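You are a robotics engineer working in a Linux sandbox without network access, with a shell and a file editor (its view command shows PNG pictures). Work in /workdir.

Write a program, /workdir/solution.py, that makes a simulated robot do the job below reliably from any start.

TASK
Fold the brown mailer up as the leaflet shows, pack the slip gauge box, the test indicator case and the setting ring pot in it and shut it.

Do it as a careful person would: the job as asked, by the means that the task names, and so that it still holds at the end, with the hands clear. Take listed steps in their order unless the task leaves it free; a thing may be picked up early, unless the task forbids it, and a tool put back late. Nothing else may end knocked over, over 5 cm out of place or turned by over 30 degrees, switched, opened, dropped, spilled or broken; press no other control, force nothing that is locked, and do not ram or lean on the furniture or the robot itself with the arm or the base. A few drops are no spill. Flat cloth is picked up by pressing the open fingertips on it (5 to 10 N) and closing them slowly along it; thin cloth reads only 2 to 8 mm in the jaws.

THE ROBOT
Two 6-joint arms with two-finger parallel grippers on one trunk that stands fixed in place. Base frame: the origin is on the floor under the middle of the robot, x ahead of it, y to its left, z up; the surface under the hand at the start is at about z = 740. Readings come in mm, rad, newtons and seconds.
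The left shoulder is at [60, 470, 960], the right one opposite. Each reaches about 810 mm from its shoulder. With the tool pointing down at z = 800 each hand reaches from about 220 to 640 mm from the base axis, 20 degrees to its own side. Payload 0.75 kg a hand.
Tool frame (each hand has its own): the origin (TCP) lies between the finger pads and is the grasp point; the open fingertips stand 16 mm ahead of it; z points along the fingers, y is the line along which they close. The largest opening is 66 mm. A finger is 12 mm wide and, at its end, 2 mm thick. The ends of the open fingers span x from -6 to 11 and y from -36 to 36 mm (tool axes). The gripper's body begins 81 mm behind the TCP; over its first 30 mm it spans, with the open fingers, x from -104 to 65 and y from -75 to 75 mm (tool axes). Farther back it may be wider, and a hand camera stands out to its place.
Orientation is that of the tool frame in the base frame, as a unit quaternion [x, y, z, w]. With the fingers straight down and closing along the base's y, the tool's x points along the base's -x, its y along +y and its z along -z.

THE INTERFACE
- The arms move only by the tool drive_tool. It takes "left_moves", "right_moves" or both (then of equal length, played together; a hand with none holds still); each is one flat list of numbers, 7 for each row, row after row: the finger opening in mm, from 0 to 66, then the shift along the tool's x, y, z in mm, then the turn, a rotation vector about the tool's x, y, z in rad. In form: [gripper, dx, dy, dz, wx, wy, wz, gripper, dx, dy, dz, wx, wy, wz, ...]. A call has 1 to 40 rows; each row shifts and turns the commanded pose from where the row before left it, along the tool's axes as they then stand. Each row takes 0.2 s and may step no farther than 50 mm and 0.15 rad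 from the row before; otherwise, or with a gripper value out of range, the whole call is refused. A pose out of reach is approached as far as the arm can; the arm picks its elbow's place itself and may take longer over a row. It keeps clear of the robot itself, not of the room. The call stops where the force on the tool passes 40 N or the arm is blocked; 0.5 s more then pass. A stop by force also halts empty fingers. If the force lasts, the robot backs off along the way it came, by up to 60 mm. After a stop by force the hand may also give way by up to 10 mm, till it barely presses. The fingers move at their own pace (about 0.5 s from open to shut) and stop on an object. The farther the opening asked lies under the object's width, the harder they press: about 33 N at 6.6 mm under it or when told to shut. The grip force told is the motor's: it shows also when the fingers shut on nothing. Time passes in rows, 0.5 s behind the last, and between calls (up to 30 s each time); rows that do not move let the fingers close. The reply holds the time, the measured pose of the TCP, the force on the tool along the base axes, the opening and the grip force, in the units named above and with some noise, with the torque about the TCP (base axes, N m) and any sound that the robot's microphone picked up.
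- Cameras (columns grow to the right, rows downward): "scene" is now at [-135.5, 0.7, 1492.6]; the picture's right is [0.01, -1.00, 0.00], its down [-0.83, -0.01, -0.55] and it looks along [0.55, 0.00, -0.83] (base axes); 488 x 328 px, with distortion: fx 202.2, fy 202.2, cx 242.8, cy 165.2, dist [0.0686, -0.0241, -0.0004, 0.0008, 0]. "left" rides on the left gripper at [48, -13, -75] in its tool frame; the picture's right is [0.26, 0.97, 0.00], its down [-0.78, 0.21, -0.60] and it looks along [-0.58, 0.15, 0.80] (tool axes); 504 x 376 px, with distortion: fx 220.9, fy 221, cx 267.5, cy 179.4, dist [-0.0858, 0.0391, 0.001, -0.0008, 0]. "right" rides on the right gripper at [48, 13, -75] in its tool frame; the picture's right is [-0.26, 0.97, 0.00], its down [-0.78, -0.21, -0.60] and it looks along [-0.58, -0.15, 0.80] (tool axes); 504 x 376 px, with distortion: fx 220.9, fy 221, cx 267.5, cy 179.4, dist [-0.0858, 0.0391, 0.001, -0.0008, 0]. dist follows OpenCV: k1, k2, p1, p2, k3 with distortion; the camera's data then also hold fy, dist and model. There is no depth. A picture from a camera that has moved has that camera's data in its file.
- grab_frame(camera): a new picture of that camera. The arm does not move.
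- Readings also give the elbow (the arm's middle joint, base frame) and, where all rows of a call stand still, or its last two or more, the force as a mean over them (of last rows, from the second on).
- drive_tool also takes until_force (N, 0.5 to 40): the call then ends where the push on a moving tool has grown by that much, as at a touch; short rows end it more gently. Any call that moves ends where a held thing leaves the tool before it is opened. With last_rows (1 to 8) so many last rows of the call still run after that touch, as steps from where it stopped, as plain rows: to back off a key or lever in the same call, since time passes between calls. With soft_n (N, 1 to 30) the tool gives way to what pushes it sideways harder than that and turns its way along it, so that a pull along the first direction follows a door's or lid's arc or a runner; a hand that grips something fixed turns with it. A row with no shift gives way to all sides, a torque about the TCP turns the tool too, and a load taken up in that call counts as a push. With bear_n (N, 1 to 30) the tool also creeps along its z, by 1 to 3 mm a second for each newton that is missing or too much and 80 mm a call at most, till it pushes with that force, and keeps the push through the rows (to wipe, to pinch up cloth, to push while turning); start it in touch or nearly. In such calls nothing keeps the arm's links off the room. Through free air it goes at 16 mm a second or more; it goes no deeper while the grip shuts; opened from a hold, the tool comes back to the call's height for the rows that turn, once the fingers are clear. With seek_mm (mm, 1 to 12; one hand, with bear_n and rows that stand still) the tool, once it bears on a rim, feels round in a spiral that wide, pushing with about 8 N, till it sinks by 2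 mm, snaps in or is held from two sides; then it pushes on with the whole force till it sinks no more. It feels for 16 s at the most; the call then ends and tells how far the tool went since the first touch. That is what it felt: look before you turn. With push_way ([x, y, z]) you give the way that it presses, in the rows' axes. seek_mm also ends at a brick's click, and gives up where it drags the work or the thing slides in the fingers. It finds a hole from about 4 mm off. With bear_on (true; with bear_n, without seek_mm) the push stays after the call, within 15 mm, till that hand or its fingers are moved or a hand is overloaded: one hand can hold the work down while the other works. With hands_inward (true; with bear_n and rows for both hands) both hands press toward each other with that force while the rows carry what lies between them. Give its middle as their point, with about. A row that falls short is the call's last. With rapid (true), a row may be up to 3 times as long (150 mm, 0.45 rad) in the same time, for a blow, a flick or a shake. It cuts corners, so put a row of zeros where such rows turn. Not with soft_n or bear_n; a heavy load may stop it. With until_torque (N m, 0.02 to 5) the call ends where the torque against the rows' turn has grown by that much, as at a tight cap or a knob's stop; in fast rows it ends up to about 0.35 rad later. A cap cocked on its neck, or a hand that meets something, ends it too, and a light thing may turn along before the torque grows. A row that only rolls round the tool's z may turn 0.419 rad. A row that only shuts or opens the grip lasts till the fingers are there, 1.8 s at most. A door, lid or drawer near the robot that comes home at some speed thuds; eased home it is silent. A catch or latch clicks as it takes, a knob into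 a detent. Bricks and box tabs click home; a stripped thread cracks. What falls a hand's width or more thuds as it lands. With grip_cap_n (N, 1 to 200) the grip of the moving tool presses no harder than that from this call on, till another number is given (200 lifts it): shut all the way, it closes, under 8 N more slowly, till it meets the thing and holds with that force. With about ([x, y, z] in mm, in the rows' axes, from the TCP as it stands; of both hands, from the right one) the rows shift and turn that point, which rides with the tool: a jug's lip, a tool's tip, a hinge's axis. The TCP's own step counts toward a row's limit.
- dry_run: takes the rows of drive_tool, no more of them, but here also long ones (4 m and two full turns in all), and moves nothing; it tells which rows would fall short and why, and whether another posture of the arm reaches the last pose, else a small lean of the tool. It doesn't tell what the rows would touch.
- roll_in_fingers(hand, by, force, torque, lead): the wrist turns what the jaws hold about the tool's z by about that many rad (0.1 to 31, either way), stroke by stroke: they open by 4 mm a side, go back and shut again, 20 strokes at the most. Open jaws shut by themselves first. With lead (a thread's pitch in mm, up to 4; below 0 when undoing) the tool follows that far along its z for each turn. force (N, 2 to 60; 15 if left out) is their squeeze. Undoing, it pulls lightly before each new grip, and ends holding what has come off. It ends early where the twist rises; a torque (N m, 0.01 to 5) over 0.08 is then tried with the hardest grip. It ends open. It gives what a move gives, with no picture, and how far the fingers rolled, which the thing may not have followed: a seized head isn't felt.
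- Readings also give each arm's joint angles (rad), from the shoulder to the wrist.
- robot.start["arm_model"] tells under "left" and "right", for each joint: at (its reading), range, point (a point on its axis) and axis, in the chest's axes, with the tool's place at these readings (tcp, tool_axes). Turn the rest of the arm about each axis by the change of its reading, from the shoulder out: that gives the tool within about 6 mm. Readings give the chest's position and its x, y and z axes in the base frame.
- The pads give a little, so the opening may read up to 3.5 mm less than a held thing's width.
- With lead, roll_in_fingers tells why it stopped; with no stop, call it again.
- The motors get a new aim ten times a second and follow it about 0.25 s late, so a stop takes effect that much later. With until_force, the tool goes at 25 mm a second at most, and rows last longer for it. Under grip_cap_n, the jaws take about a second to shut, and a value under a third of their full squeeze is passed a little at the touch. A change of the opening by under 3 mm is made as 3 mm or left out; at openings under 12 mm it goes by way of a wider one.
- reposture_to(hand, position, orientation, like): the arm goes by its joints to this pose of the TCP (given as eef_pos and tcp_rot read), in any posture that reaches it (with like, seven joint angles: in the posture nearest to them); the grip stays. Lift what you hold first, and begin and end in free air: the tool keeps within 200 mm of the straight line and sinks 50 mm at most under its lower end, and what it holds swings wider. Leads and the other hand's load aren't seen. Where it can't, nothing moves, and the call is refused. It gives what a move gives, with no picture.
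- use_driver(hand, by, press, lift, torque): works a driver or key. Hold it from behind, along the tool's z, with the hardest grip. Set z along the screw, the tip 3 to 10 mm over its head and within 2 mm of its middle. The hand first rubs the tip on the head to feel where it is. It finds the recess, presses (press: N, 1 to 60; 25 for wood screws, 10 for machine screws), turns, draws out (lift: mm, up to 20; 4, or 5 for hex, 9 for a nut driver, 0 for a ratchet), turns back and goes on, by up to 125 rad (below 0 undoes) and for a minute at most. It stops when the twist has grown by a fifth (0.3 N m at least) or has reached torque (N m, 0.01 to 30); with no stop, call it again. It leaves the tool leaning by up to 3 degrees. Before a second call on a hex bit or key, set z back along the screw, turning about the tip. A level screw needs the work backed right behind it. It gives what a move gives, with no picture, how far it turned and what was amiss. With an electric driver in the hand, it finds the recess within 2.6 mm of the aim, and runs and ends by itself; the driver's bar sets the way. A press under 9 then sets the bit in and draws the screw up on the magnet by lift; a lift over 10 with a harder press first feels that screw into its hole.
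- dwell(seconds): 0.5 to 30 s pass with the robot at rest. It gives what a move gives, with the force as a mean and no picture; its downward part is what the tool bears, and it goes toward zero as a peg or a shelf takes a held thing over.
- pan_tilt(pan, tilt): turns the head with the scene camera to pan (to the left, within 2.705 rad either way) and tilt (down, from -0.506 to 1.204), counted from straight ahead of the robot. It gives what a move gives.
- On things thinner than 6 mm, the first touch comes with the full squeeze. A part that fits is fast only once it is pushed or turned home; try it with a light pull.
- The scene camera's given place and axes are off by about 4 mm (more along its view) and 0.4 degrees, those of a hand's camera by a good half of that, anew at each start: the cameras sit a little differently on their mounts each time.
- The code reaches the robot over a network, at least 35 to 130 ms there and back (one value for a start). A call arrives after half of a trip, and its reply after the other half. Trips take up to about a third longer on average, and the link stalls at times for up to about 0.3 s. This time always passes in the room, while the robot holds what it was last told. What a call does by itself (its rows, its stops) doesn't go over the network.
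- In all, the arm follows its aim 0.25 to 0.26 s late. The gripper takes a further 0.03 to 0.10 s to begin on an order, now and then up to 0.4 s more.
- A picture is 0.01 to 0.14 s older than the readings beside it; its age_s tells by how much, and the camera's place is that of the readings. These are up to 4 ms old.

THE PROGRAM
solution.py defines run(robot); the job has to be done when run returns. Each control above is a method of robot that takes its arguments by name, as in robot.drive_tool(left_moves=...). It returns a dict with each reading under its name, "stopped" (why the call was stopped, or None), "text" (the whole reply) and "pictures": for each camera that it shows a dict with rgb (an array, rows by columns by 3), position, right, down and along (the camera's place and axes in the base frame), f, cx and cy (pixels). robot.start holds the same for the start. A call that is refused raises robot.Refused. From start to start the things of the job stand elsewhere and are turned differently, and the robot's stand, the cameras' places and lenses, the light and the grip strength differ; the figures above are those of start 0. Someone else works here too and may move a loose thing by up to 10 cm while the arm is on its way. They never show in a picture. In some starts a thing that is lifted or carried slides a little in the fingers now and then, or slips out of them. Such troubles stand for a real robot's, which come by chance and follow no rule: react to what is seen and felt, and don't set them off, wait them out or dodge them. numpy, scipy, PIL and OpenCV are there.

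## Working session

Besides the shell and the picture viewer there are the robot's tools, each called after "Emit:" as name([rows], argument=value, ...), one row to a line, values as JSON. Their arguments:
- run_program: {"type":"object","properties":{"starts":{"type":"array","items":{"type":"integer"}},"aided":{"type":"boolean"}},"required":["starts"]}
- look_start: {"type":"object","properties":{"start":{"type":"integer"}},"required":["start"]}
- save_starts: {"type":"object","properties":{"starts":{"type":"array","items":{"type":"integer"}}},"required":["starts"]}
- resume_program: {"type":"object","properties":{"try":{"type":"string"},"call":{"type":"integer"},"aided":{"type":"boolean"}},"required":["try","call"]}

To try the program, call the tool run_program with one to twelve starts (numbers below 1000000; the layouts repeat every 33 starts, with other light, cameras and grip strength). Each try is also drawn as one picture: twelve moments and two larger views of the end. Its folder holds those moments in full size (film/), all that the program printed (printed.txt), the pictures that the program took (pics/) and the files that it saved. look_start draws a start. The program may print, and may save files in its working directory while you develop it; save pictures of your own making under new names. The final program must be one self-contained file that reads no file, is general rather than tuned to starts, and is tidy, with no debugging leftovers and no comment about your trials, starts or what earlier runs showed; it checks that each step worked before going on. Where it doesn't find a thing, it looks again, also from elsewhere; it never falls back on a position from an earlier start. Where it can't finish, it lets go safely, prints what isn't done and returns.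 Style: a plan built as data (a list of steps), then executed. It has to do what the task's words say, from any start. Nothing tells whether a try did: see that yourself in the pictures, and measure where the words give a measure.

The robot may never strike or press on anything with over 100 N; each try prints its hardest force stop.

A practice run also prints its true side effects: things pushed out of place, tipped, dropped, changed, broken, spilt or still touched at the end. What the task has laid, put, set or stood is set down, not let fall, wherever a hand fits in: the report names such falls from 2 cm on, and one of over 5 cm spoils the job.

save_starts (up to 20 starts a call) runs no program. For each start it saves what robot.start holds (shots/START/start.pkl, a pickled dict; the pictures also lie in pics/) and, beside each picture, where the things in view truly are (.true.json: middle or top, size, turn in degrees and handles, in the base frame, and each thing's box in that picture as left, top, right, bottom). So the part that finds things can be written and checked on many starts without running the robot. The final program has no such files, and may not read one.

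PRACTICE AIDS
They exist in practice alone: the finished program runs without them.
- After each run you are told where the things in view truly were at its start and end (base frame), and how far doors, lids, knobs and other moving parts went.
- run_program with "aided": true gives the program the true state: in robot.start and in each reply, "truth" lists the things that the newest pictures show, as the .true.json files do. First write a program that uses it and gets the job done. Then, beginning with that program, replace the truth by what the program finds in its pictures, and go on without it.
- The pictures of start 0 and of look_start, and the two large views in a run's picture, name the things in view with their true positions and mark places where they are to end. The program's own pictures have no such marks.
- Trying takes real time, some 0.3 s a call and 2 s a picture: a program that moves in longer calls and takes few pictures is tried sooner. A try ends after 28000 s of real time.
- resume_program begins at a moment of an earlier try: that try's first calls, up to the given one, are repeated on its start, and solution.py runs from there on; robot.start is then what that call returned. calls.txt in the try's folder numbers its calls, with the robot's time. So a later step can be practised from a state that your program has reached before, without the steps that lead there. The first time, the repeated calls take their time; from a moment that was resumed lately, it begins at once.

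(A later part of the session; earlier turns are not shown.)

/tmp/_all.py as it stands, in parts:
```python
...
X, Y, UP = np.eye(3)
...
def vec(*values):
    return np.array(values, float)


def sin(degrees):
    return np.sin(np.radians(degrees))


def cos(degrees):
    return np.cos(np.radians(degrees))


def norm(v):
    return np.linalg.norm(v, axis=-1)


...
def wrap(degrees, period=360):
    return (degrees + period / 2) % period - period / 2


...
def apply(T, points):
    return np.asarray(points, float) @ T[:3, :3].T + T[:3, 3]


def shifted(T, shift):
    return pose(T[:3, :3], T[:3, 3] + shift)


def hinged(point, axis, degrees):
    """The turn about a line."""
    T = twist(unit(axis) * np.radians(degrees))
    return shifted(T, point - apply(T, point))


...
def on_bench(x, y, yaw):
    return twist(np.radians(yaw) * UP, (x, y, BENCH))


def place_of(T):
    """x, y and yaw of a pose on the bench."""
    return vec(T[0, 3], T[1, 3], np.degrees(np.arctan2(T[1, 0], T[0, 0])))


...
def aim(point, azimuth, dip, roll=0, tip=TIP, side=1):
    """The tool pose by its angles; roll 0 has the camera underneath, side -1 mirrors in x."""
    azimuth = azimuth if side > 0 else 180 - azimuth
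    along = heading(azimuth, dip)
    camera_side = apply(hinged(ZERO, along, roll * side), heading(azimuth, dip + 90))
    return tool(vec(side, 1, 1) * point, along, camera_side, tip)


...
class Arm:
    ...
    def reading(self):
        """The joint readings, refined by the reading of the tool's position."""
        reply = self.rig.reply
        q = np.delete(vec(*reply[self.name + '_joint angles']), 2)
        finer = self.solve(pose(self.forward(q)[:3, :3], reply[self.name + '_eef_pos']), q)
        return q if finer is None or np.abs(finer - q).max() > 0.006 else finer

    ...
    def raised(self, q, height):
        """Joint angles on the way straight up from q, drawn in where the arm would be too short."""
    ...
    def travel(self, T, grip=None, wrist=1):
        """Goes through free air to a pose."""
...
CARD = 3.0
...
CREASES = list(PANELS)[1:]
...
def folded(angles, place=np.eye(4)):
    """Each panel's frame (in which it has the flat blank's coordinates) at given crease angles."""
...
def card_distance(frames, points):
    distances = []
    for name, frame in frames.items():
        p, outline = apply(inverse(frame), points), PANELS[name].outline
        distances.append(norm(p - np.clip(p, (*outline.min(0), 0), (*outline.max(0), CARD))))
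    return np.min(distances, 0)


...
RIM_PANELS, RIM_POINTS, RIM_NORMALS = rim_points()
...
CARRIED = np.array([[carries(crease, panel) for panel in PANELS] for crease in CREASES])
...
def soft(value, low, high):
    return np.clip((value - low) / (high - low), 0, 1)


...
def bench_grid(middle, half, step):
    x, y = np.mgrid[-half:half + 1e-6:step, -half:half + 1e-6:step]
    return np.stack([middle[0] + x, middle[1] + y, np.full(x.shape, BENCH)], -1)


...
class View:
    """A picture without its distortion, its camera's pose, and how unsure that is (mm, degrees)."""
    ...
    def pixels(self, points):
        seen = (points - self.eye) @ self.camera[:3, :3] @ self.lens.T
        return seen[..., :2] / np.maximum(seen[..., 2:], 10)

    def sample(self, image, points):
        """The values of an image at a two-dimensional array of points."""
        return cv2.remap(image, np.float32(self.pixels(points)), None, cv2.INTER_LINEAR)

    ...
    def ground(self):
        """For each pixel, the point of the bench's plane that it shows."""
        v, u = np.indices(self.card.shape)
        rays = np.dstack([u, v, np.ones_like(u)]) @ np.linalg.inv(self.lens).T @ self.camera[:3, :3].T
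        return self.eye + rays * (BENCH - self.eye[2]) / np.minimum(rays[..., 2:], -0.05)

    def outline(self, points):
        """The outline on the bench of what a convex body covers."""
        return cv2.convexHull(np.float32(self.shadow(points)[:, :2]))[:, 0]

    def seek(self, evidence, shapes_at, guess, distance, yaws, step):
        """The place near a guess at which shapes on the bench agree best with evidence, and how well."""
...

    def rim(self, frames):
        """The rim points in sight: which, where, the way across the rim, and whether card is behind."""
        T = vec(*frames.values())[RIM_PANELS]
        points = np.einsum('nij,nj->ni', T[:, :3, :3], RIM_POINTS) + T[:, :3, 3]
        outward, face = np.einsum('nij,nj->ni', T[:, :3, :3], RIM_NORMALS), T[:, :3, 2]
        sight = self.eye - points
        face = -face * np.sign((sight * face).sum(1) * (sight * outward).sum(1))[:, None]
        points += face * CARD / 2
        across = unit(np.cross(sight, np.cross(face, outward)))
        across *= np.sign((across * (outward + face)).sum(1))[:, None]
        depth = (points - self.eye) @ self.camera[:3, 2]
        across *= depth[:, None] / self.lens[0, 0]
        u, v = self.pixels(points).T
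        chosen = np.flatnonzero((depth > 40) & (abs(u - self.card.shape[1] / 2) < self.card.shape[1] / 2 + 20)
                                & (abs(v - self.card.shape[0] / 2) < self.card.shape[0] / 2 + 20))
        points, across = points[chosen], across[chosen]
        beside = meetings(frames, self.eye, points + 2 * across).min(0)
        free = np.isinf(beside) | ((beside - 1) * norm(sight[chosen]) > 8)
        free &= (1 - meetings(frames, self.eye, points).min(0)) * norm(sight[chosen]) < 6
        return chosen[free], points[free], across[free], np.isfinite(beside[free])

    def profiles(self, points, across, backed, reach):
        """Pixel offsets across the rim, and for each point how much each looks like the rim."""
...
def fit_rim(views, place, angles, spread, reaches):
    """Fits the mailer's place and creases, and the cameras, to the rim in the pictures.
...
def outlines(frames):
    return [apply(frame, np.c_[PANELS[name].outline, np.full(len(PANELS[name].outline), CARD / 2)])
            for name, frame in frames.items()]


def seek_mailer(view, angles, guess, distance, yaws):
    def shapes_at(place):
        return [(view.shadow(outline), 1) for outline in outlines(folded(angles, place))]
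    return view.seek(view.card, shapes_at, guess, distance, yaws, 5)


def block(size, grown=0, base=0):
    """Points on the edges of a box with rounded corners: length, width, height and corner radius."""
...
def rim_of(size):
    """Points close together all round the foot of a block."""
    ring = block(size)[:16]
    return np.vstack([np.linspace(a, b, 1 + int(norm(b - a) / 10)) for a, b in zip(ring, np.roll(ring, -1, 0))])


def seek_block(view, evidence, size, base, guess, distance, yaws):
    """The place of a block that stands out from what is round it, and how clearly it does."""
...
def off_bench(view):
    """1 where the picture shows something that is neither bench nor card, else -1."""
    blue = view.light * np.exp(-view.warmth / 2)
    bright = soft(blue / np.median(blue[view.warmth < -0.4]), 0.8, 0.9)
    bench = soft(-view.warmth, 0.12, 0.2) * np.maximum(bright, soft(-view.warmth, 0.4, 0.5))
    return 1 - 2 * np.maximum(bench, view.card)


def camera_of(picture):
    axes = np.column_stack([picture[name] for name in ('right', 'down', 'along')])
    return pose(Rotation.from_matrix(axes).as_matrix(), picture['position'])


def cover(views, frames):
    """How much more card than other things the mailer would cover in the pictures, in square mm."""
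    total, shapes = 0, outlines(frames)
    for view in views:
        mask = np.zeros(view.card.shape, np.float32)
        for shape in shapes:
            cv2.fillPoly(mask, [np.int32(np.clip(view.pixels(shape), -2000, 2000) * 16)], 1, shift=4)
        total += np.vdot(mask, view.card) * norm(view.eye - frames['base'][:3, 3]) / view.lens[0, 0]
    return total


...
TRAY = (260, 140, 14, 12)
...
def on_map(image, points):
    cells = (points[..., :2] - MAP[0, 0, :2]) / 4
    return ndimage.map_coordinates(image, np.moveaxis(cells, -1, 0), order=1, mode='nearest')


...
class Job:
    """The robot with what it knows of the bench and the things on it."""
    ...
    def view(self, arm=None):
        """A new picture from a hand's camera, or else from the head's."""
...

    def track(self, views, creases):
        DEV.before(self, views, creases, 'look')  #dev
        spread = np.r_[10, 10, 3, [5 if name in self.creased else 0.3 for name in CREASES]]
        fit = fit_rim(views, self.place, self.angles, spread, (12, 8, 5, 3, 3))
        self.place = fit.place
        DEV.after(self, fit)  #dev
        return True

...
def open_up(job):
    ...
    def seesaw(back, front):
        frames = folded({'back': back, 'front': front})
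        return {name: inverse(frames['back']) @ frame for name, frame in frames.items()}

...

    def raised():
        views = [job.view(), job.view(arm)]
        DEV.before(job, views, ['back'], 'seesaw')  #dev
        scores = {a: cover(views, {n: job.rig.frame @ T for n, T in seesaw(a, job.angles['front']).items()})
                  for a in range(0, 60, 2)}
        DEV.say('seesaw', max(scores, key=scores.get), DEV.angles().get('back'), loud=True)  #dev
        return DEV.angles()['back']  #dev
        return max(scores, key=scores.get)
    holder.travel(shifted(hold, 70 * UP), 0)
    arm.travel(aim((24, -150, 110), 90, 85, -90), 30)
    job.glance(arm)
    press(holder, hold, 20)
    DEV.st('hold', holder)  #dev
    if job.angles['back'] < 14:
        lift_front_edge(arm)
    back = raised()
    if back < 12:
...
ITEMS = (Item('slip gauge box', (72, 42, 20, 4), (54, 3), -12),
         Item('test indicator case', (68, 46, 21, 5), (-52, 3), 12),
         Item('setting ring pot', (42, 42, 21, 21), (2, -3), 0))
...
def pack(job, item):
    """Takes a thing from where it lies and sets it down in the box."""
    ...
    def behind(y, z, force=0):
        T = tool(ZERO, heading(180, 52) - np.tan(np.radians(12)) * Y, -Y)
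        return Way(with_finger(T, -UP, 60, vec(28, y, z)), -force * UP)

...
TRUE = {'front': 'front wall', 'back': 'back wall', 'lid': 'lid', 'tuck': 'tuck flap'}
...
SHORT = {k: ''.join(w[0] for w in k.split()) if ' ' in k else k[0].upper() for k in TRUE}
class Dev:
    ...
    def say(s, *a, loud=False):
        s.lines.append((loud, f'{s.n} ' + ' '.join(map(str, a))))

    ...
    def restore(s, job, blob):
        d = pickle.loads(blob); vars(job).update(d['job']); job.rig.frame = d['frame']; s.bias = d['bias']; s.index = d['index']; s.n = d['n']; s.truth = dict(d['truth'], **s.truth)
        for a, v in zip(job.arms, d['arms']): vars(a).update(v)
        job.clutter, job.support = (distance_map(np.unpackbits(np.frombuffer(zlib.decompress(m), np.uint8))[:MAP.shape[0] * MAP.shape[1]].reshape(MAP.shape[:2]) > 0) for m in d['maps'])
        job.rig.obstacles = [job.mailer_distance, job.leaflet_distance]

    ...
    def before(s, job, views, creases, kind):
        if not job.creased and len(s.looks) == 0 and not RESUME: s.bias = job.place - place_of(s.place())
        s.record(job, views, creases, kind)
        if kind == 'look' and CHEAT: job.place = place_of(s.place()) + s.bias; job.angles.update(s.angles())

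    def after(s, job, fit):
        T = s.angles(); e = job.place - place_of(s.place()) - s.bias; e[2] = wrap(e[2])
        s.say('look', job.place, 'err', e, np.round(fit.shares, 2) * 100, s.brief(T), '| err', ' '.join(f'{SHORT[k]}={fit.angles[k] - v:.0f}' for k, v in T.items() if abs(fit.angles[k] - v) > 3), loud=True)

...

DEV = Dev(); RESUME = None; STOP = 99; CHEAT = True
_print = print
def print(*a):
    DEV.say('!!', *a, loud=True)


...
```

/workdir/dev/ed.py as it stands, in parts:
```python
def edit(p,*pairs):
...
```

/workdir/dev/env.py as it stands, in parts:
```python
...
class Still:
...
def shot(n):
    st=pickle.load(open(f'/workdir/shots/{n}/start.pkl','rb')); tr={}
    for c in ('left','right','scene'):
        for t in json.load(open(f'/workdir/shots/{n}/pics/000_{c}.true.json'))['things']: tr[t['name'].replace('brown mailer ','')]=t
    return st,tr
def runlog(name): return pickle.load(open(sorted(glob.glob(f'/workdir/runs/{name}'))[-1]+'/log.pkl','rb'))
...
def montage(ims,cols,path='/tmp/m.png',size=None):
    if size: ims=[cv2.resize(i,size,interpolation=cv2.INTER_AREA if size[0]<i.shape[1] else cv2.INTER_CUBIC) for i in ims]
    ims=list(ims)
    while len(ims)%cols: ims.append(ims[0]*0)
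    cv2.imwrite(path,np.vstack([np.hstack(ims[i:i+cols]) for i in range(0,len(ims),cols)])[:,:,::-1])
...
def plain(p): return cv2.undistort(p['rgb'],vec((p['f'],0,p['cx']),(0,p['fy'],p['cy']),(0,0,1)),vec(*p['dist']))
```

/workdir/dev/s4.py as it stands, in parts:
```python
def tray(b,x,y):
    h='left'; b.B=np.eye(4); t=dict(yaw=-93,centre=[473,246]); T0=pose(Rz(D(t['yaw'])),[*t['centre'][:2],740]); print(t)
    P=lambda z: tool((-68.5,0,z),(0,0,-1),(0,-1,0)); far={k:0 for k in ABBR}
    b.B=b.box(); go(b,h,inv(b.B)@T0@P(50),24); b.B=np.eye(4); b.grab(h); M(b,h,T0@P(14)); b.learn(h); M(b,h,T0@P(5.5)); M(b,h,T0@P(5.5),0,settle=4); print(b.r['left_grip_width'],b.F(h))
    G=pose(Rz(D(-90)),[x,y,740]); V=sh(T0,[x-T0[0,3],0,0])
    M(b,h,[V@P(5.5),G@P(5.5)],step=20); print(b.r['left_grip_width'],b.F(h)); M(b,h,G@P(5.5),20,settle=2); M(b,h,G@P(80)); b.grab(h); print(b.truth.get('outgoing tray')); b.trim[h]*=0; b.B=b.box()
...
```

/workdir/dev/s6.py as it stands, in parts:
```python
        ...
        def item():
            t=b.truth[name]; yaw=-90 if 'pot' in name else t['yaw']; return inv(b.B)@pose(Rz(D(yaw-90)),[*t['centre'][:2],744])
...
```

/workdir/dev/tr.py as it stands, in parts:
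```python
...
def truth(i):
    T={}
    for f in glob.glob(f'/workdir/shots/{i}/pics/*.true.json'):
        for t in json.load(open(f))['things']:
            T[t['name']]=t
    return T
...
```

```bash
cd /workdir; cat > /tmp/hull.py <<'E'
def loft(a,b,st=3):
    n=int(abs(b[4]-a[4])/st)+1; out=[]
    for i,t in enumerate(np.linspace(0,1,n+1)):
        xa,xb,ya,yb,z=vec(*a)*(1-t)+vec(*b)*t
        A,B=np.meshgrid(np.linspace(xa,xb,int(abs(xb-xa)/st)+2),np.linspace(ya,yb,int(abs(yb-ya)/st)+2)); m=np.ones(A.shape,bool)
        if 0<i<n: m[1:-1,1:-1]=0
        out.append(np.c_[A[m],B[m],0*A[m]+z])
    return np.vstack(out)
FING=np.vstack([loft((-2,8,0,2,16),(-21,16,2,22,-32),1.5),loft((-21,16,2,22,-32),(-29,19,4,26,-55),1.5),loft((-29,19,4,26,-55),(-30,20,4,30,-81))])
BODY={'rail':loft((-38,29,-75,75,-81),(-38,29,-75,75,-105)),'block':loft((-104,0,-26,26,-100),(-104,0,-26,26,-160),5),'cam':loft((29,65,-30,30,-72),(29,65,-30,30,-111)),'body':loft((-35,35,-40,40,-105),(-35,35,-40,40,-225),8)}
def parts(g): return dict(BODY,fp=FING+[0,g/2,0],fm=(FING+[0,g/2,0])*[1,-1,1])
def clear(T,g,ang,skip=('base',)):
    F={k:v for k,v in folded(ang).items() if k not in skip}; out=[]
    for k,P in parts(g).items():
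        W=apply(T,P); out.append(min((round(card_distance({n:f},W).min(),1),k,n) for n,f in F.items()))
    return sorted(out)
WALLS=dict(front=90,back=90,**{f'{s} {p}':a for s in ('left','right') for p,a in (('front ear',90),('back ear',90),('outer',90),('top',80),('inner',99.5))})
E
cat > /tmp/a.py <<'E'
exec(open('/workdir/dev/env.py').read()); exec(open('/tmp/hull.py').read())
for w,x,sg in ((42,54,-1),(46,-52,1)):
  for roll,dip,y in ((12,60,3),(16,60,3),(20,60,3),(18,64,0),(18,62,3),(18,62,6)):
    T=shifted(hinged(sg*w/2*X,Y,roll*sg)@aim(9.5*UP,90,dip),vec(x,y,CARD))
    print(w,roll,dip,y,clear(T,w,WALLS)[:4],'open',clear(T,w+5,WALLS)[0][0])
T=shifted(aim(9.5*UP,90,60),vec(2,-3,CARD)); print(clear(T,47,WALLS))
E
python3 /tmp/a.py | sed 's/np.float64//g'
```

```text
42 12 60 3 [((4.7), 'fm', 'right inner'), ((9.8), 'fp', 'front'), ((17.3), 'block', 'lid'), ((18.1), 'cam', 'front')] open 2.5
42 16 60 3 [((8.2), 'fp', 'front'), ((9.2), 'fm', 'right inner'), ((14.4), 'rail', 'front'), ((16.5), 'cam', 'front')] open 7.0
42 20 60 3 [((6.3), 'fp', 'front'), ((9.7), 'rail', 'front'), ((13.5), 'fm', 'right inner'), ((14.7), 'cam', 'front')] open 5.9
42 18 64 0 [((9.7), 'block', 'lid'), ((9.9), 'fp', 'front'), ((12.3), 'fm', 'right inner'), ((15.0), 'rail', 'front')] open 9.5
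42 18 62 3 [((9.9), 'fp', 'front'), ((11.9), 'fm', 'right inner'), ((12.0), 'block', 'lid'), ((12.9), 'rail', 'front')] open 9.5
42 18 62 6 [((9.0), 'block', 'lid'), ((11.5), 'rail', 'front'), ((11.9), 'fm', 'right inner'), ((12.4), 'fp', 'front')] open 9.0
46 12 60 3 [((5.0), 'fp', 'left inner'), ((9.8), 'fm', 'front'), ((17.3), 'block', 'lid'), ((18.5), 'cam', 'front')] open 2.8
46 16 60 3 [((8.2), 'fm', 'front'), ((9.6), 'fp', 'left inner'), ((14.9), 'rail', 'front'), ((17.0), 'cam', 'front')] open 7.4
46 20 60 3 [((6.3), 'fm', 'front'), ((10.3), 'rail', 'front'), ((14.0), 'fp', 'left inner'), ((15.2), 'cam', 'front')] open 5.9
46 18 64 0 [((9.7), 'block', 'lid'), ((9.9), 'fm', 'front'), ((12.7), 'fp', 'left inner'), ((15.6), 'rail', 'front')] open 9.5
46 18 62 3 [((9.9), 'fm', 'front'), ((12.0), 'block', 'lid'), ((12.3), 'fp', 'left inner'), ((13.4), 'rail', 'front')] open 9.5
46 18 62 6 [((9.0), 'block', 'lid'), ((12.1), 'rail', 'front'), ((12.3), 'fp', 'left inner'), ((12.4), 'fm', 'front')] open 9.0
[((9.0), 'fm', 'front'), ((9.0), 'fp', 'front'), ((23.3), 'block', 'tuck'), ((24.0), 'cam', 'front'), ((33.0), 'rail', 'front'), ((57.1), 'body', 'front')]
```

```bash
cd /workdir; cat > /tmp/a.py <<'E'
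exec(open('/workdir/dev/env.py').read())
np.set_printoptions(precision=2)
for r in ('072_start26','072_start31','072_start11'):
    L=runlog(r); print(r)
    for k,name,cam,guess,dist,bias in L['items'][:1]:
        p=L['pics'][k]; v=View(p,cam,(1,1))
        def stats(P):
            return ' '.join('%s %s'%(n,np.percentile(v.sample(im,P[None]),[5,50,95])) for n,im in (('w',v.warmth),('g',v.greenness),('l',v.light/100)))
        for it in ITEMS:
            t=p['truth'][it.name]; T=on_bench(*(vec(*t['centre'][:2],t['yaw'])+bias)); P=apply(T,np.vstack([rim_of(it.size)*.88+(0,0,24)]))
            P=P[v.sample(v.known,P[None])[0]>.5]
            if len(P): print(' ',it.name[:4],stats(P),t['size'],t['yaw'])
        t=p['truth']['outgoing tray']; T=on_bench(*(vec(*t['centre'][:2],t['yaw']+90)+bias))
        for nm,sc in (('tray',.8),('bench',1.2)):
            P=apply(T,rim_of(TRAY)*sc); P=P[v.sample(v.known,P[None])[0]>.5]; print(' ',nm,stats(P))
    # in box
    p=L['pics'][L['items'][-1][0]+2]; v=View(p,camera_of(p),(1,1))
    for nm,(a,b) in dict(gauge=(225,70),floor=(265,88),lid=(270,200),wall=(420,90)).items(): print('  box',nm,np.round([im[b-2:b+3,a-2:a+3].mean() for im in (v.warmth,v.greenness,v.light/100)],2))
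E
python3 /tmp/a.py
```

```text
072_start26
  slip w [0.39 0.46 0.59] g [-0.11 -0.08 -0.  ] l [1.1  1.21 1.49] [72.0, 42.0, 20.0] 94.0
  test w [0.56 0.91 0.98] g [-0.97 -0.9  -0.51] l [1.19 1.27 1.38] [68.0, 46.0, 21.0] 85.0
  sett w [-0.91 -0.79 -0.64] g [-0.11 -0.08 -0.07] l [1.38 1.44 1.47] [42.0, 42.0, 21.0] 90.0
  tray w [-0.28 -0.01  0.01] g [-0.07  0.04  0.04] l [1.36 1.56 1.7 ]
  bench w [-0.72 -0.65 -0.5 ] g [-0.22 -0.13 -0.11] l [1.2  1.55 1.65]
  box gauge [0.98 0.09 0.83]
  box floor [0.42 0.09 0.69]
  box lid [0.4  0.07 0.98]
  box wall [0.6  0.11 1.17]
072_start31
  slip w [0.08 0.09 0.6 ] g [-0.08  0.03  0.04] l [1.36 1.49 1.73] [72.0, 42.0, 20.0] 94.0
  test w [0.09 1.03 1.09] g [-0.99 -0.91  0.03] l [1.15 1.43 1.74] [68.0, 46.0, 21.0] 85.0
  sett w [-0.78 -0.31  0.06] g [-0.11 -0.07  0.03] l [1.47 1.62 2.11] [42.0, 42.0, 21.0] 90.0
  tray w [-0.33  0.08  0.09] g [-0.05  0.03  0.04] l [1.33 1.66 1.79]
  bench w [-0.78 -0.59  0.16] g [-0.14 -0.1   0.02] l [1.58 1.66 2.29]
  box gauge [0.99 0.04 1.1 ]
  box floor [0.5  0.08 0.91]
  box lid [0.53 0.11 1.02]
  box wall [0.66 0.11 1.12]
072_start11
  slip w [0.33 0.63 0.8 ] g [-0.14 -0.04  0.01] l [0.75 1.19 1.36] [72.0, 42.0, 20.0] -86.0
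  test w [0.65 0.92 1.02] g [-1.04 -0.94 -0.62] l [0.71 1.09 1.35] [68.0, 46.0, 21.0] -96.0
  sett w [-0.77 -0.69 -0.44] g [-0.14 -0.12 -0.11] l [1.18 1.61 1.88] [42.0, 42.0, 21.0] -91.0
  tray w [-0.    0.01  0.36] g [-0.02  0.01  0.02] l [1.21 1.51 2.45]
  bench w [-0.76 -0.65  0.09] g [-0.17 -0.16  0.  ] l [1.11 1.5  2.14]
  box gauge [ 0.56 -0.06  1.12]
  box floor [0.4  0.07 0.75]
  box lid [0.44 0.06 0.91]
  box wall [0.54 0.08 0.95]
```

```bash
cd /workdir; cat > /tmp/a.py <<'E'
exec(open('/workdir/dev/env.py').read())
ims=[]
for r in ('072_start26','072_start11'):
    L=runlog(r)
    for k,name,cam,guess,dist,bias in L['items'][1::2]:
        p=L['pics'][k]; v=View(p,cam,(1,1)); it=[i for i in ITEMS if i.name==name][0]
        t=p['truth'][it.name]; T=on_bench(*(vec(*t['centre'][:2],t['yaw'])+bias))
        G=bench_grid((0,0),50,.25); G[...,2]=4+it.size[2]; im=v.sample(plain(p),apply(T,G)).copy()
        for a in range(0,401,40): im[a,::4]=0; im[::4,a]=0
        ims.append(im)
montage(ims,6,size=(320,320))
E
python3 /tmp/a.py
```

```text
(no output)
```

View /tmp/m.png

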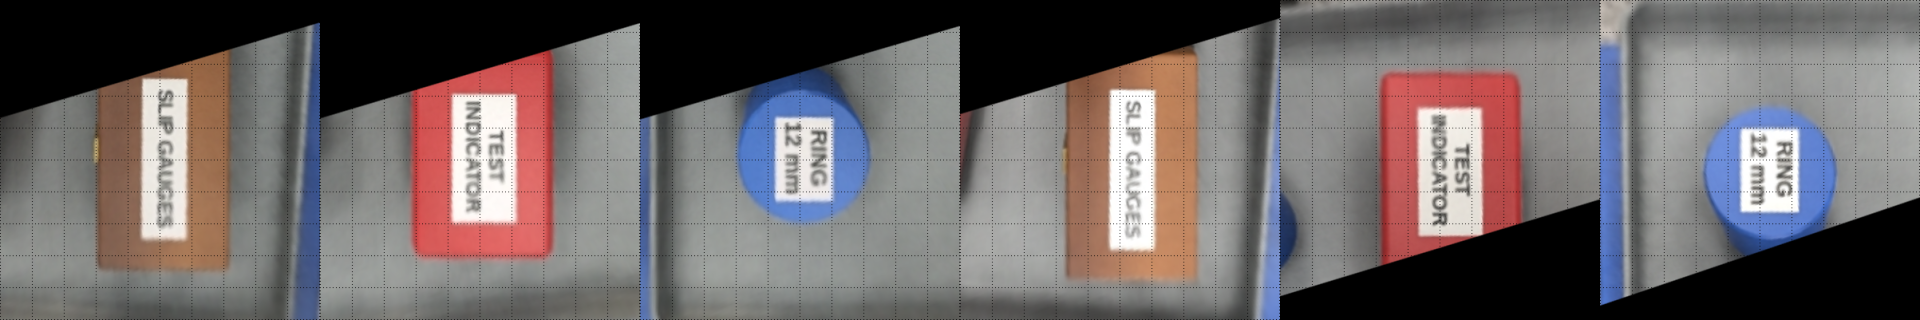

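```bash
cd /workdir; cat > /tmp/e.py <<'E'
import sys; sys.path.insert(0,'/workdir/dev'); from ed import edit
edit('p4', ('def seek_block', 'def off_bench'), '''def seek_layers(view, evidence, layers, guess, distance, yaws, step):
    """The place of a thing that is given as bodies with the evidence due on each, and how clear it is."""
    def shapes_at(place):
        return [(view.outline(apply(place, points)), value) for points, value in layers]
    place, _ = view.seek(evidence, shapes_at, guess, distance, yaws, step)
    turns = np.arange(-6, 7, 1.5) if len(yaws) > 1 else vec(0)
    return view.seek(evidence, shapes_at, place, 2 * step, place[2] + turns, step / 3)


''')
edit('p5', '''TRAY_FLOOR = 4
''', '''TRAY_LAYERS = ((block(TRAY, 20), -1), (block(TRAY), 1), (block(TRAY, -25), 0.15))
TRAY_FLOOR = 4
''', '''seek_block(view, other * (on_map(self.support, view.ground()) > 0), TRAY, 0,
                                     vec(400, 150), 260, range(0, 180, 8))''', '''seek_layers(view, other * (on_map(self.support, view.ground()) > 0), TRAY_LAYERS,
                                      vec(400, 150), 260, range(0, 180, 8), 7)''')
edit('p6', '''seek_block(view, off_bench(view) * free, TRAY, 0, job.tray, distance,
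                                  job.tray[2] + np.arange(-40, 41, 5))''', '''seek_layers(view, off_bench(view) * free, TRAY_LAYERS, job.tray, distance,
                                   job.tray[2] + np.arange(-40, 41, 5), 7)''')
edit('p7', ("# Its size (see block)", "def pack(job"), '''# Its size and its label's (see block), its ranges of warmth and greenness, and where and how far
# rolled inward it is set down in the box.
Item = namedtuple('Item', 'name size label warmth greenness spot roll')
ITEMS = (Item('slip gauge box', (72, 42, 20, 4), (50, 14, 0, 0), (0.28, 2), (-0.35, 0.25), (55, 3), -18),
         Item('test indicator case', (66, 46, 21, 5), (40, 20, 0, 0), (0.4, 3), (-3, -0.4), (-53, 3), 18),
         Item('setting ring pot', (42, 42, 21, 21), (22, 22, 0, 11), (-3, -0.35), (-0.4, 0.4), (2, -3), 0))


def find_item(job, item, view, guess, distance):
    """The place of a thing by its colour and its white label, and how clear it is."""
    colour = (cv2.inRange(view.warmth, *item.warmth) & cv2.inRange(view.greenness, *item.greenness)) / 255
    pale = (soft(abs(view.warmth - 0.05), 0.28, 0.18) * soft(abs(view.greenness), 0.25, 0.15)
            * (view.light > 0.5 * np.percentile(view.light, 75)))
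    free = on_map(np.minimum(job.support + 40, job.clutter + 20), view.ground()) > 0
    layers = ((block(item.size, 6, TRAY_FLOOR), -0.5), (block(item.size, 0, TRAY_FLOOR), 1),
              (block(item.label, 0, TRAY_FLOOR + item.size[2]), -2))
    found = seek_layers(view, (colour - pale) * free, layers, guess, distance, range(0, 180, 10) if item.roll else [0], 2)
    DEV.item(job, item, view, guess, distance, found)  #dev
    return found


''')
edit('d_', "    def glance(s, job", '''    def item(s, job, item, view, guess, distance, found):
        s.items.append((len(s.pics) - 1, item.name, view.camera, guess, distance, s.bias)); t = s.truth.get(item.name)
        if t: e = found[0] - vec(*t['centre'][:2], t['yaw']); e[2] = wrap(e[2], 180) * bool(item.roll)
        s.say('found', item.name[:4], found[0], '%.2f' % found[1], t and e, t and t.get('tilt'))

    def glance(s, job''')
E
python3 /tmp/e.py; cat > /tmp/a.py <<'E'
exec(open('/workdir/dev/env.py').read())
def reload_job(L,n):
    job=Job(Still(shot(6)[0])); DEV.restore(job,[s for s in L['snaps'] if s[0]<=n][-1][2]); return job
def hand_view(L,k,job):
    p=L['pics'][k]; arm=job.left if p['cam']=='left' else job.right
    r=[l for l in L['log'] if l[0]<p['n'] and 'left_eef_pos' in l[3]][-1][3]; job.rig.reply=r; arm.q=arm.reading()
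    job.rig.call=lambda *a,**kw:dict(pictures={p['cam']:p}); return job.view(None if p['cam']=='scene' else arm)
for r in ('072_start26','072_start31','072_start11'):
    L=runlog(r); print(r)
    for k,name,cam,guess,dist,bias in L['items']+[(L['items'][-1][0]+2,i.name,0,vec(394,-15),150,0) for i in ITEMS]+[(L['items'][-2][0],i.name,0,vec(394,300),250,0) for i in ITEMS[:2]]:
        job=reload_job(L,L['pics'][k]['n']); v=hand_view(L,k,job); it=[i for i in ITEMS if i.name==name][0]; DEV.truth=L['pics'][k]['truth']; t0=time.time()
        find_item(job,it,v,guess,dist); print(' ',k,DEV.lines[-1][1],'%.1fs'%(time.time()-t0))
E
python3 /tmp/a.py; sed -n '2,8p' /tmp/a.py >> dev/env.py
```

```text
072_start26
  99 382 found slip [255.3 357.   96. ] 0.52 [-2.7 -0.   2. ] 0 0.1s
  100 382 found slip [257.4 357.3  94.5] 0.76 [-0.6  0.3  0.5] 0 0.0s
  106 406 found test [337.3 357.7  84. ] 0.87 [-0.7 -0.3 -1. ] 0 0.0s
  107 406 found test [337.4 357.7  86. ] 0.75 [-0.6 -0.3  1. ] 0 0.0s
  113 430 found sett [419.3 356.3   0. ] 0.64 [ 3.3 -0.7 -0. ] 0 0.0s
  114 430 found sett [415.4 357.3   0. ] 0.74 [-0.6  0.3 -0. ] 0 0.0s
  116 430 found slip [396.7 -79.    1.5] 0.37 [ 0.7 -3.   2.5] 0 0.0s
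  116 430 found test [396.   37.   -1.5] 0.58 [ 0.   2.  -0.5] 0 0.0s
  116 430 found sett [391.3 -21.    0. ] 0.55 [-0.7  0.   0. ] 0 0.0s
  113 430 found slip [272. 426.  -3.] -0.01 [-123.  495.   -2.] 0 0.0s
  113 430 found test [254. 412.  77.] 0.06 [-142.  378.   77.] 0 0.0s
072_start31
  106 406 found slip [306.7 361.   96. ] 0.37 [-7.3  7.   2. ] 0 0.0s
  107 406 found slip [309.1 359.6  94.5] 0.76 [-4.9  5.6  0.5] 0 0.0s
  114 431 found slip [312.7 361.7  94.5] 0.41 [-8.3  6.7  0.5] 0 0.0s
  115 431 found slip [315.4 359.3  94.5] 0.74 [-5.6  4.3  0.5] 0 0.0s
  121 455 found test [388.7 361.7  84. ] 0.86 [-5.3  6.7 -1. ] 0 0.0s
  122 455 found test [389.1 360.   84. ] 0.71 [-4.9  5.  -1. ] 0 0.0s
  128 479 found sett [468.7 361.7   0. ] 0.70 [-3.3  7.7 -0. ] 0 0.0s
  129 479 found sett [467.1 365.    0. ] 0.66 [-4.9 11.  -0. ] 0 0.0s
  131 479 found slip [399.3 -79.    1.5] 0.31 [ 0.3  3.  -2.5] 0 0.0s
  131 479 found test [396.  41.  -6.] 0.46 [ 0. 11. -5.] 0 0.0s
  131 479 found sett [392.7 -18.3   0. ] 0.53 [-1.3  7.7  0. ] 0 0.0s
  128 479 found slip [558. 450.  16.] -0.00 [161. 524.  16.] 0 0.0s
  128 479 found test [582. 452.  13.] -0.00 [186. 423.  13.] 0 0.0s
072_start11
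  93 363 found slip [469.7 307.3  90. ] 0.80 [ 2.7 -0.7 -4. ] 0 0.0s
  94 363 found slip [469.2 309.1  93. ] 0.80 [ 2.2  1.1 -1. ] 0 0.0s
  105 404 found test [388.3 310.   81.5] 0.85 [ 1.3  0.  -2.5] 0 0.0s
  106 404 found test [387.8 309.1  84. ] 0.70 [ 0.8 -0.9  0. ] 0 0.0s
  112 428 found sett [307.7 313.3   0. ] 0.42 [-1.3  2.3 -0. ] 0 0.0s
  113 428 found sett [309.8 310.7   0. ] 0.71 [ 0.8 -0.3 -0. ] 0 0.0s
  115 428 found slip [405.3 -43.7   4. ] 0.68 [ 0.3  1.3 -2. ] 0 0.0s
  115 428 found test [396.   43.   -1.5] 0.49 [ 2.   5.  -2.5] 0 0.0s
  115 428 found sett [386.  43.   0.] 0.13 [26. 49.  0.] 86 0.0s
  112 428 found slip [294.  265.3  74. ] 0.09 [-111.   308.3   69. ] 0 0.0s
  112 428 found test [298.  268.7  86. ] 0.18 [-96.  230.7  85. ] 0 0.0s
```

```bash
cd /workdir; cat > /tmp/e.py <<'E'
import sys; sys.path.insert(0,'/workdir/dev'); from ed import edit
edit('p4', ('def cover(views', None), '''def agreement(views, frames, moving):
    """How well the pictures bear the mailer out, by the card it covers and the moving panels' rims."""
    total, shapes = 0, outlines(frames)
    for view in views:
        mask = np.zeros(view.card.shape, np.float32)
        for shape in shapes:
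            cv2.fillPoly(mask, [np.int32(np.clip(view.pixels(shape), -2000, 2000) * 16)], 1, shift=4)
        total += np.vdot(mask, view.card) * norm(view.eye - frames['base'][:3, 3]) / view.lens[0, 0] / COVER
        _, points, across, backed = view.rim(frames, moving)
        if len(points):
            _, strength, seen = view.profiles(points, across, backed, 1.5)
            total += (soft(strength.max(1), 0.02, 0.09) - BASE) @ seen
    return total
COVER, BASE = 25, 0.35  #dev


def scan_crease(views, place, angles, creases, span):
    """The angle, common to some creases, that the pictures bear out best."""
    moving = CARRIED[CREASES.index(creases[0])]
    expected = np.mean([angles[name] for name in creases])

    def score(angle):
        frames = folded({**angles, **{name: angles[name] + angle - expected for name in creases}}, place)
        return agreement(views, frames, moving) + 3 * (angle == expected)
    best = max([expected, *np.arange(*span, 5 / len(creases))], key=score)
    return {name: angles[name] + best - expected for name in creases}
''',
'''    def rim(self, frames):
        """The rim points in sight: which, where, the way across the rim, and whether card is behind."""
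        T = vec(*frames.values())[RIM_PANELS]
        points = np.einsum('nij,nj->ni', T[:, :3, :3], RIM_POINTS) + T[:, :3, 3]
        outward, face = np.einsum('nij,nj->ni', T[:, :3, :3], RIM_NORMALS), T[:, :3, 2]
''', '''    def rim(self, frames, panels=CARRIED[0] | True):
        """The rim points in sight: which, where, the way across the rim, and whether card is behind."""
        T = vec(*frames.values())[RIM_PANELS]
        points = np.einsum('nij,nj->ni', T[:, :3, :3], RIM_POINTS) + T[:, :3, 3]
        outward, face = np.einsum('nij,nj->ni', T[:, :3, :3], RIM_NORMALS), T[:, :3, 2]
''',
'''        u, v = self.pixels(points).T
        chosen = np.flatnonzero((depth > 40) & (abs(u - self.card.shape[1] / 2) < self.card.shape[1] / 2 + 20)
                                & (abs(v - self.card.shape[0] / 2) < self.card.shape[0] / 2 + 20))
''', '''        half = vec(*self.card.shape[::-1]) / 2
        inside = (abs(self.pixels(points) - half) < half + 20).all(1)
        chosen = np.flatnonzero((depth > 40) & inside & panels[RIM_PANELS])
''')
edit('p5', ('    def track(self', '    def glance('), '''    def match(self, views, place, creases):
        """The fit that is reached from a place, with the given creases tried at all angles."""
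        given, angles = [view.camera for view in views], dict(self.angles)
        fixed = np.r_[12, 12, 4, np.zeros(len(CREASES))]
        fit = fit_rim(views, place, angles, fixed, (14, 9, 6, 4))
        for name in [name for name in CREASES if name in creases and 'inner' not in name] * 2:
            rolled = [name, name.replace('top', 'inner')] if 'top' in name else [name]
            angles.update(scan_crease(views, on_bench(*fit.place), angles, rolled, (-50 * ('ear' in name), 111)))
        loose = fixed + np.r_[0, 0, 0, [4 if name in self.creased else 0.3 for name in CREASES]]
        return fit_rim(views, fit.place, angles, loose, (8, 5, 3, 3))

    def track(self, views, creases):
        DEV.before(self, views, creases, 'look')  #dev
        fit = self.match(views, self.place, creases)
        if min(fit.shares) < 0.75:
            place, _ = seek_mailer(views[0], self.angles, self.place, 160, self.place[2] + np.arange(-45, 46, 5))
            fits = (fit, self.match(views, place, self.creased))
            fit = max(fits, key=lambda fit: agreement(views, folded(fit.angles, on_bench(*fit.place)), CARRIED[0] | True))
        DEV.after(self, fit)  #dev
        if np.median(fit.shares) < 0.65:
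            return False
        self.place, self.angles = fit.place, fit.angles
        return True

''')
edit('p6', ('    def raised():', "    holder.travel(shifted(hold, 70"), '''    def raised():
        views = [job.view(), job.view(arm)]
        DEV.before(job, views, ['back'], 'seesaw')  #dev

        def score(back):
            frames = {name: job.rig.frame @ T for name, T in seesaw(back, job.angles['front']).items()}
            return agreement(views, frames, ~CARRIED[CREASES.index('back')])
        DEV.say('seesaw', max(range(0, 60, 2), key=score), DEV.angles().get('back'), loud=True)  #dev
        return max(range(0, 60, 2), key=score)
''')
edit('d_', "e = job.place - place_of(s.place()) - s.bias; e[2] = wrap(e[2])\n        s.say('look', job.place,", "e = fit.place - place_of(s.place()) - s.bias; e[2] = wrap(e[2])\n        s.say('look', fit.place,", "CHEAT = True", "CHEAT = False")
E
python3 /tmp/e.py; cat > dev/trk.py <<'E'
"""trk.py MODE [runs]: replay recorded looks through Job.track. MODE: rec (recorded prior), old (angles of the look before), far (moved)"""
import sys; args=sys.argv[1:]
exec(open('/workdir/dev/env.py').read())
for a in [a for a in args if '=' in a]: exec(a)
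args=[a for a in args if '=' not in a]
def views_of(L,k):
    V=[]
    for i,c,s,kn in zip(k['pics'],k['cameras'],k['slack'],k['known']):
        v=View(L['pics'][i],c,(1,1)); v.slack=s; v.known=np.float32(np.unpackbits(np.frombuffer(zlib.decompress(kn),np.uint8))[:v.card.size].reshape(v.card.shape)); v.card*=v.known; V.append(v)
    return V
if __name__=='__main__':
  mode=args[0]; rng=np.random.default_rng(1); job=Job(Still(shot(6)[0])); DEV.before=lambda *a:None; DEV.after=lambda j,f:setattr(DEV,'fit',f); N=bad=0; T=[]; E=[]
  for d in sorted(sum((glob.glob(f'/workdir/runs/{r}*') for r in args[1:]),[])):
    L=pickle.load(open(d+'/log.pkl','rb')); last={}
    for k in L['looks']:
        if k['kind']!='look': continue
        place,ang=k['true']; prev,last=last,ang
        if not k['creases'] and mode!='far' or not k['creased'] and rng.random()<.6: continue
        job.place=k['place']; job.angles=dict(k['angles']); job.creased=set(k['creased']); job.notes=k['notes']
        if mode=='old': job.angles.update({c:prev[c] for c in k['creases'] if c in prev})
        if mode=='far': a=rng.uniform(0,360); job.place=job.place+vec(cos(a),sin(a),0)*rng.uniform(25,100)+(0,0,rng.uniform(-20,20))
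        V=views_of(L,k); t0=time.process_time(); ok=job.track(V,k['creases']); T.append(time.process_time()-t0); f=DEV.fit; e=f.place-place; e[2]=wrap(e[2])
        fresh={c for c in ang if k['stamp'].get(TRUE[c],-9)>k['n']-5}
        ea={c:f.angles[c]-v for c,v in ang.items() if c in fresh and abs(f.angles[c]-v)>(6 if 'top' not in c and 'inner' not in c else 14)}; N+=1; E.append(e)
        if not ok or ea or norm(e[:2])>5 or abs(e[2])>2:
            bad+=1; print(d.split('/')[-1],k['n'],k['tag'],ok,e,np.round(f.shares,2)*100,' '.join(f'{SHORT[c]}={ang[c]:.0f}>{f.angles[c]:.0f}' for c in ea))
  print(mode,N,'bad',bad,'cpu mean %.1f max %.1f'%(np.mean(T),max(T)),'std',np.std(E,0))
E
(python3 dev/trk.py rec 072 073 075 076 > /tmp/o1 2>&1 &) ; python3 dev/trk.py old 072 073 075 076 > /tmp/o2 2>&1; sleep 5; cat /tmp/o1 /tmp/o2
```

```text
Traceback (most recent call last):
  File "/workdir/dev/trk.py", line 3, in <module>
    exec(open('/workdir/dev/env.py').read())
    ~~~~^^^^^^^^^^^^^^^^^^^^^^^^^^^^^^^^^^^^
  File "<string>", line 34
    for r in ('072_start26','072_start31','072_start11'):
                                                         ^
IndentationError: expected an indented block after 'for' statement on line 34
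Traceback (most recent call last):
  File "/workdir/dev/trk.py", line 3, in <module>
    exec(open('/workdir/dev/env.py').read())
    ~~~~^^^^^^^^^^^^^^^^^^^^^^^^^^^^^^^^^^^^
  File "<string>", line 34
    for r in ('072_start26','072_start31','072_start11'):
                                                         ^
IndentationError: expected an indented block after 'for' statement on line 34
```

```bash
cd /workdir; ls; wc -l src/* dev/*; tail -20 dev/env.py
```

```text
__pycache__
dev
pics
runs
shots
solution.py
src
start0
   113 src/d_dev.py
   130 src/p1_geometry.py
   326 src/p2_arms.py
   120 src/p3_mailer.py
   254 src/p4_vision.py
   248 src/p5_job.py
   517 src/p6_fold.py
   261 src/p7_pack.py
   117 src/p8_plan.py
    29 src/x1.py
     3 dev/b.sh
    66 dev/base.py
   118 dev/bot.py
     2 dev/cal24.py
    58 dev/coll.py
     6 dev/drift.py
    19 dev/e1.py
    15 dev/e10.py
    16 dev/e11.py
     3 dev/e12.py
     8 dev/e13.py
    10 dev/e14.py
    10 dev/e15.py
    15 dev/e16.py
     7 dev/e17.py
    12 dev/e18.py
    20 dev/e19.py
    18 dev/e2.py
     3 dev/e20.py
     3 dev/e21.py
     3 dev/e22.py
     9 dev/e23.py
    10 dev/e24.py
     2 dev/e25.py
    15 dev/e26.py
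     3 dev/e27.py
     3 dev/e28.py
     8 dev/e29.py
    23 dev/e3.py
     3 dev/e30.py
     4 dev/e31.py
     4 dev/e32.py
     6 dev/e33.py
     2 dev/e34.py
    34 dev/e4.py
    11 dev/e5.py
     9 dev/e6.py
    19 dev/e7.py
    16 dev/e8.py
    14 dev/e9.py
     8 dev/ed.py
    34 dev/env.py
    32 dev/fake.py
    61 dev/fk.py
    10 dev/fk_extra.py
    43 dev/flat.py
    27 dev/grid.py
     6 dev/lg.py
    26 dev/lib1.py
    62 dev/lib2.py
     2 dev/mk.sh
    20 dev/model.py
    24 dev/mont.py
    13 dev/pl.py
    47 dev/plan.py
     2 dev/pq.sh
     2 dev/pr.sh
     2 dev/pw.sh
    11 dev/rs.py
    49 dev/s1.py
    13 dev/s1a.py
    14 dev/s2.py
    17 dev/s3.py
    17 dev/s4.py
    32 dev/s5.py
    57 dev/s6.py
    29 dev/s7.py
     9 dev/tr.py
    27 dev/trk.py
     7 dev/txt.py
  3428 total
def montage(ims,cols,path='/tmp/m.png',size=None):
    if size: ims=[cv2.resize(i,size,interpolation=cv2.INTER_AREA if size[0]<i.shape[1] else cv2.INTER_CUBIC) for i in ims]
    ims=list(ims)
    while len(ims)%cols: ims.append(ims[0]*0)
    cv2.imwrite(path,np.vstack([np.hstack(ims[i:i+cols]) for i in range(0,len(ims),cols)])[:,:,::-1])
def scene_pose(p): return pose(Rotation.from_matrix(np.c_[p['right'],p['down'],p['along']]).as_matrix(),p['position'])
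def draw(view,frames,camera=None,sc=2,card=False,rgb=None):
    c0=view.camera; view.camera=c0 if camera is None else camera
    im=np.uint8(np.clip(np.dstack([view.card*120+128]*3) if card else rgb,0,255)); im=cv2.resize(im,None,fx=sc,fy=sc,interpolation=cv2.INTER_CUBIC)
    ch,P,ac,bk=view.rim(frames)
    for (u,v),b in zip((view.pixels(P)+.5)*sc-.5,bk): cv2.circle(im,(int(u*16),int(v*16)),20,(0,255,0) if b else (255,0,0),-1,cv2.LINE_AA,4)
    view.camera=c0; return im
def plain(p): return cv2.undistort(p['rgb'],vec((p['f'],0,p['cx']),(0,p['fy'],p['cy']),(0,0,1)),vec(*p['dist']))
def reload_job(L,n):
    job=Job(Still(shot(6)[0])); DEV.restore(job,[s for s in L['snaps'] if s[0]<=n][-1][2]); return job
def hand_view(L,k,job):
    p=L['pics'][k]; arm=job.left if p['cam']=='left' else job.right
    r=[l for l in L['log'] if l[0]<p['n'] and 'left_eef_pos' in l[3]][-1][3]; job.rig.reply=r; arm.q=arm.reading()
    job.rig.call=lambda *a,**kw:dict(pictures={p['cam']:p}); return job.view(None if p['cam']=='scene' else arm)
for r in ('072_start26','072_start31','072_start11'):
```

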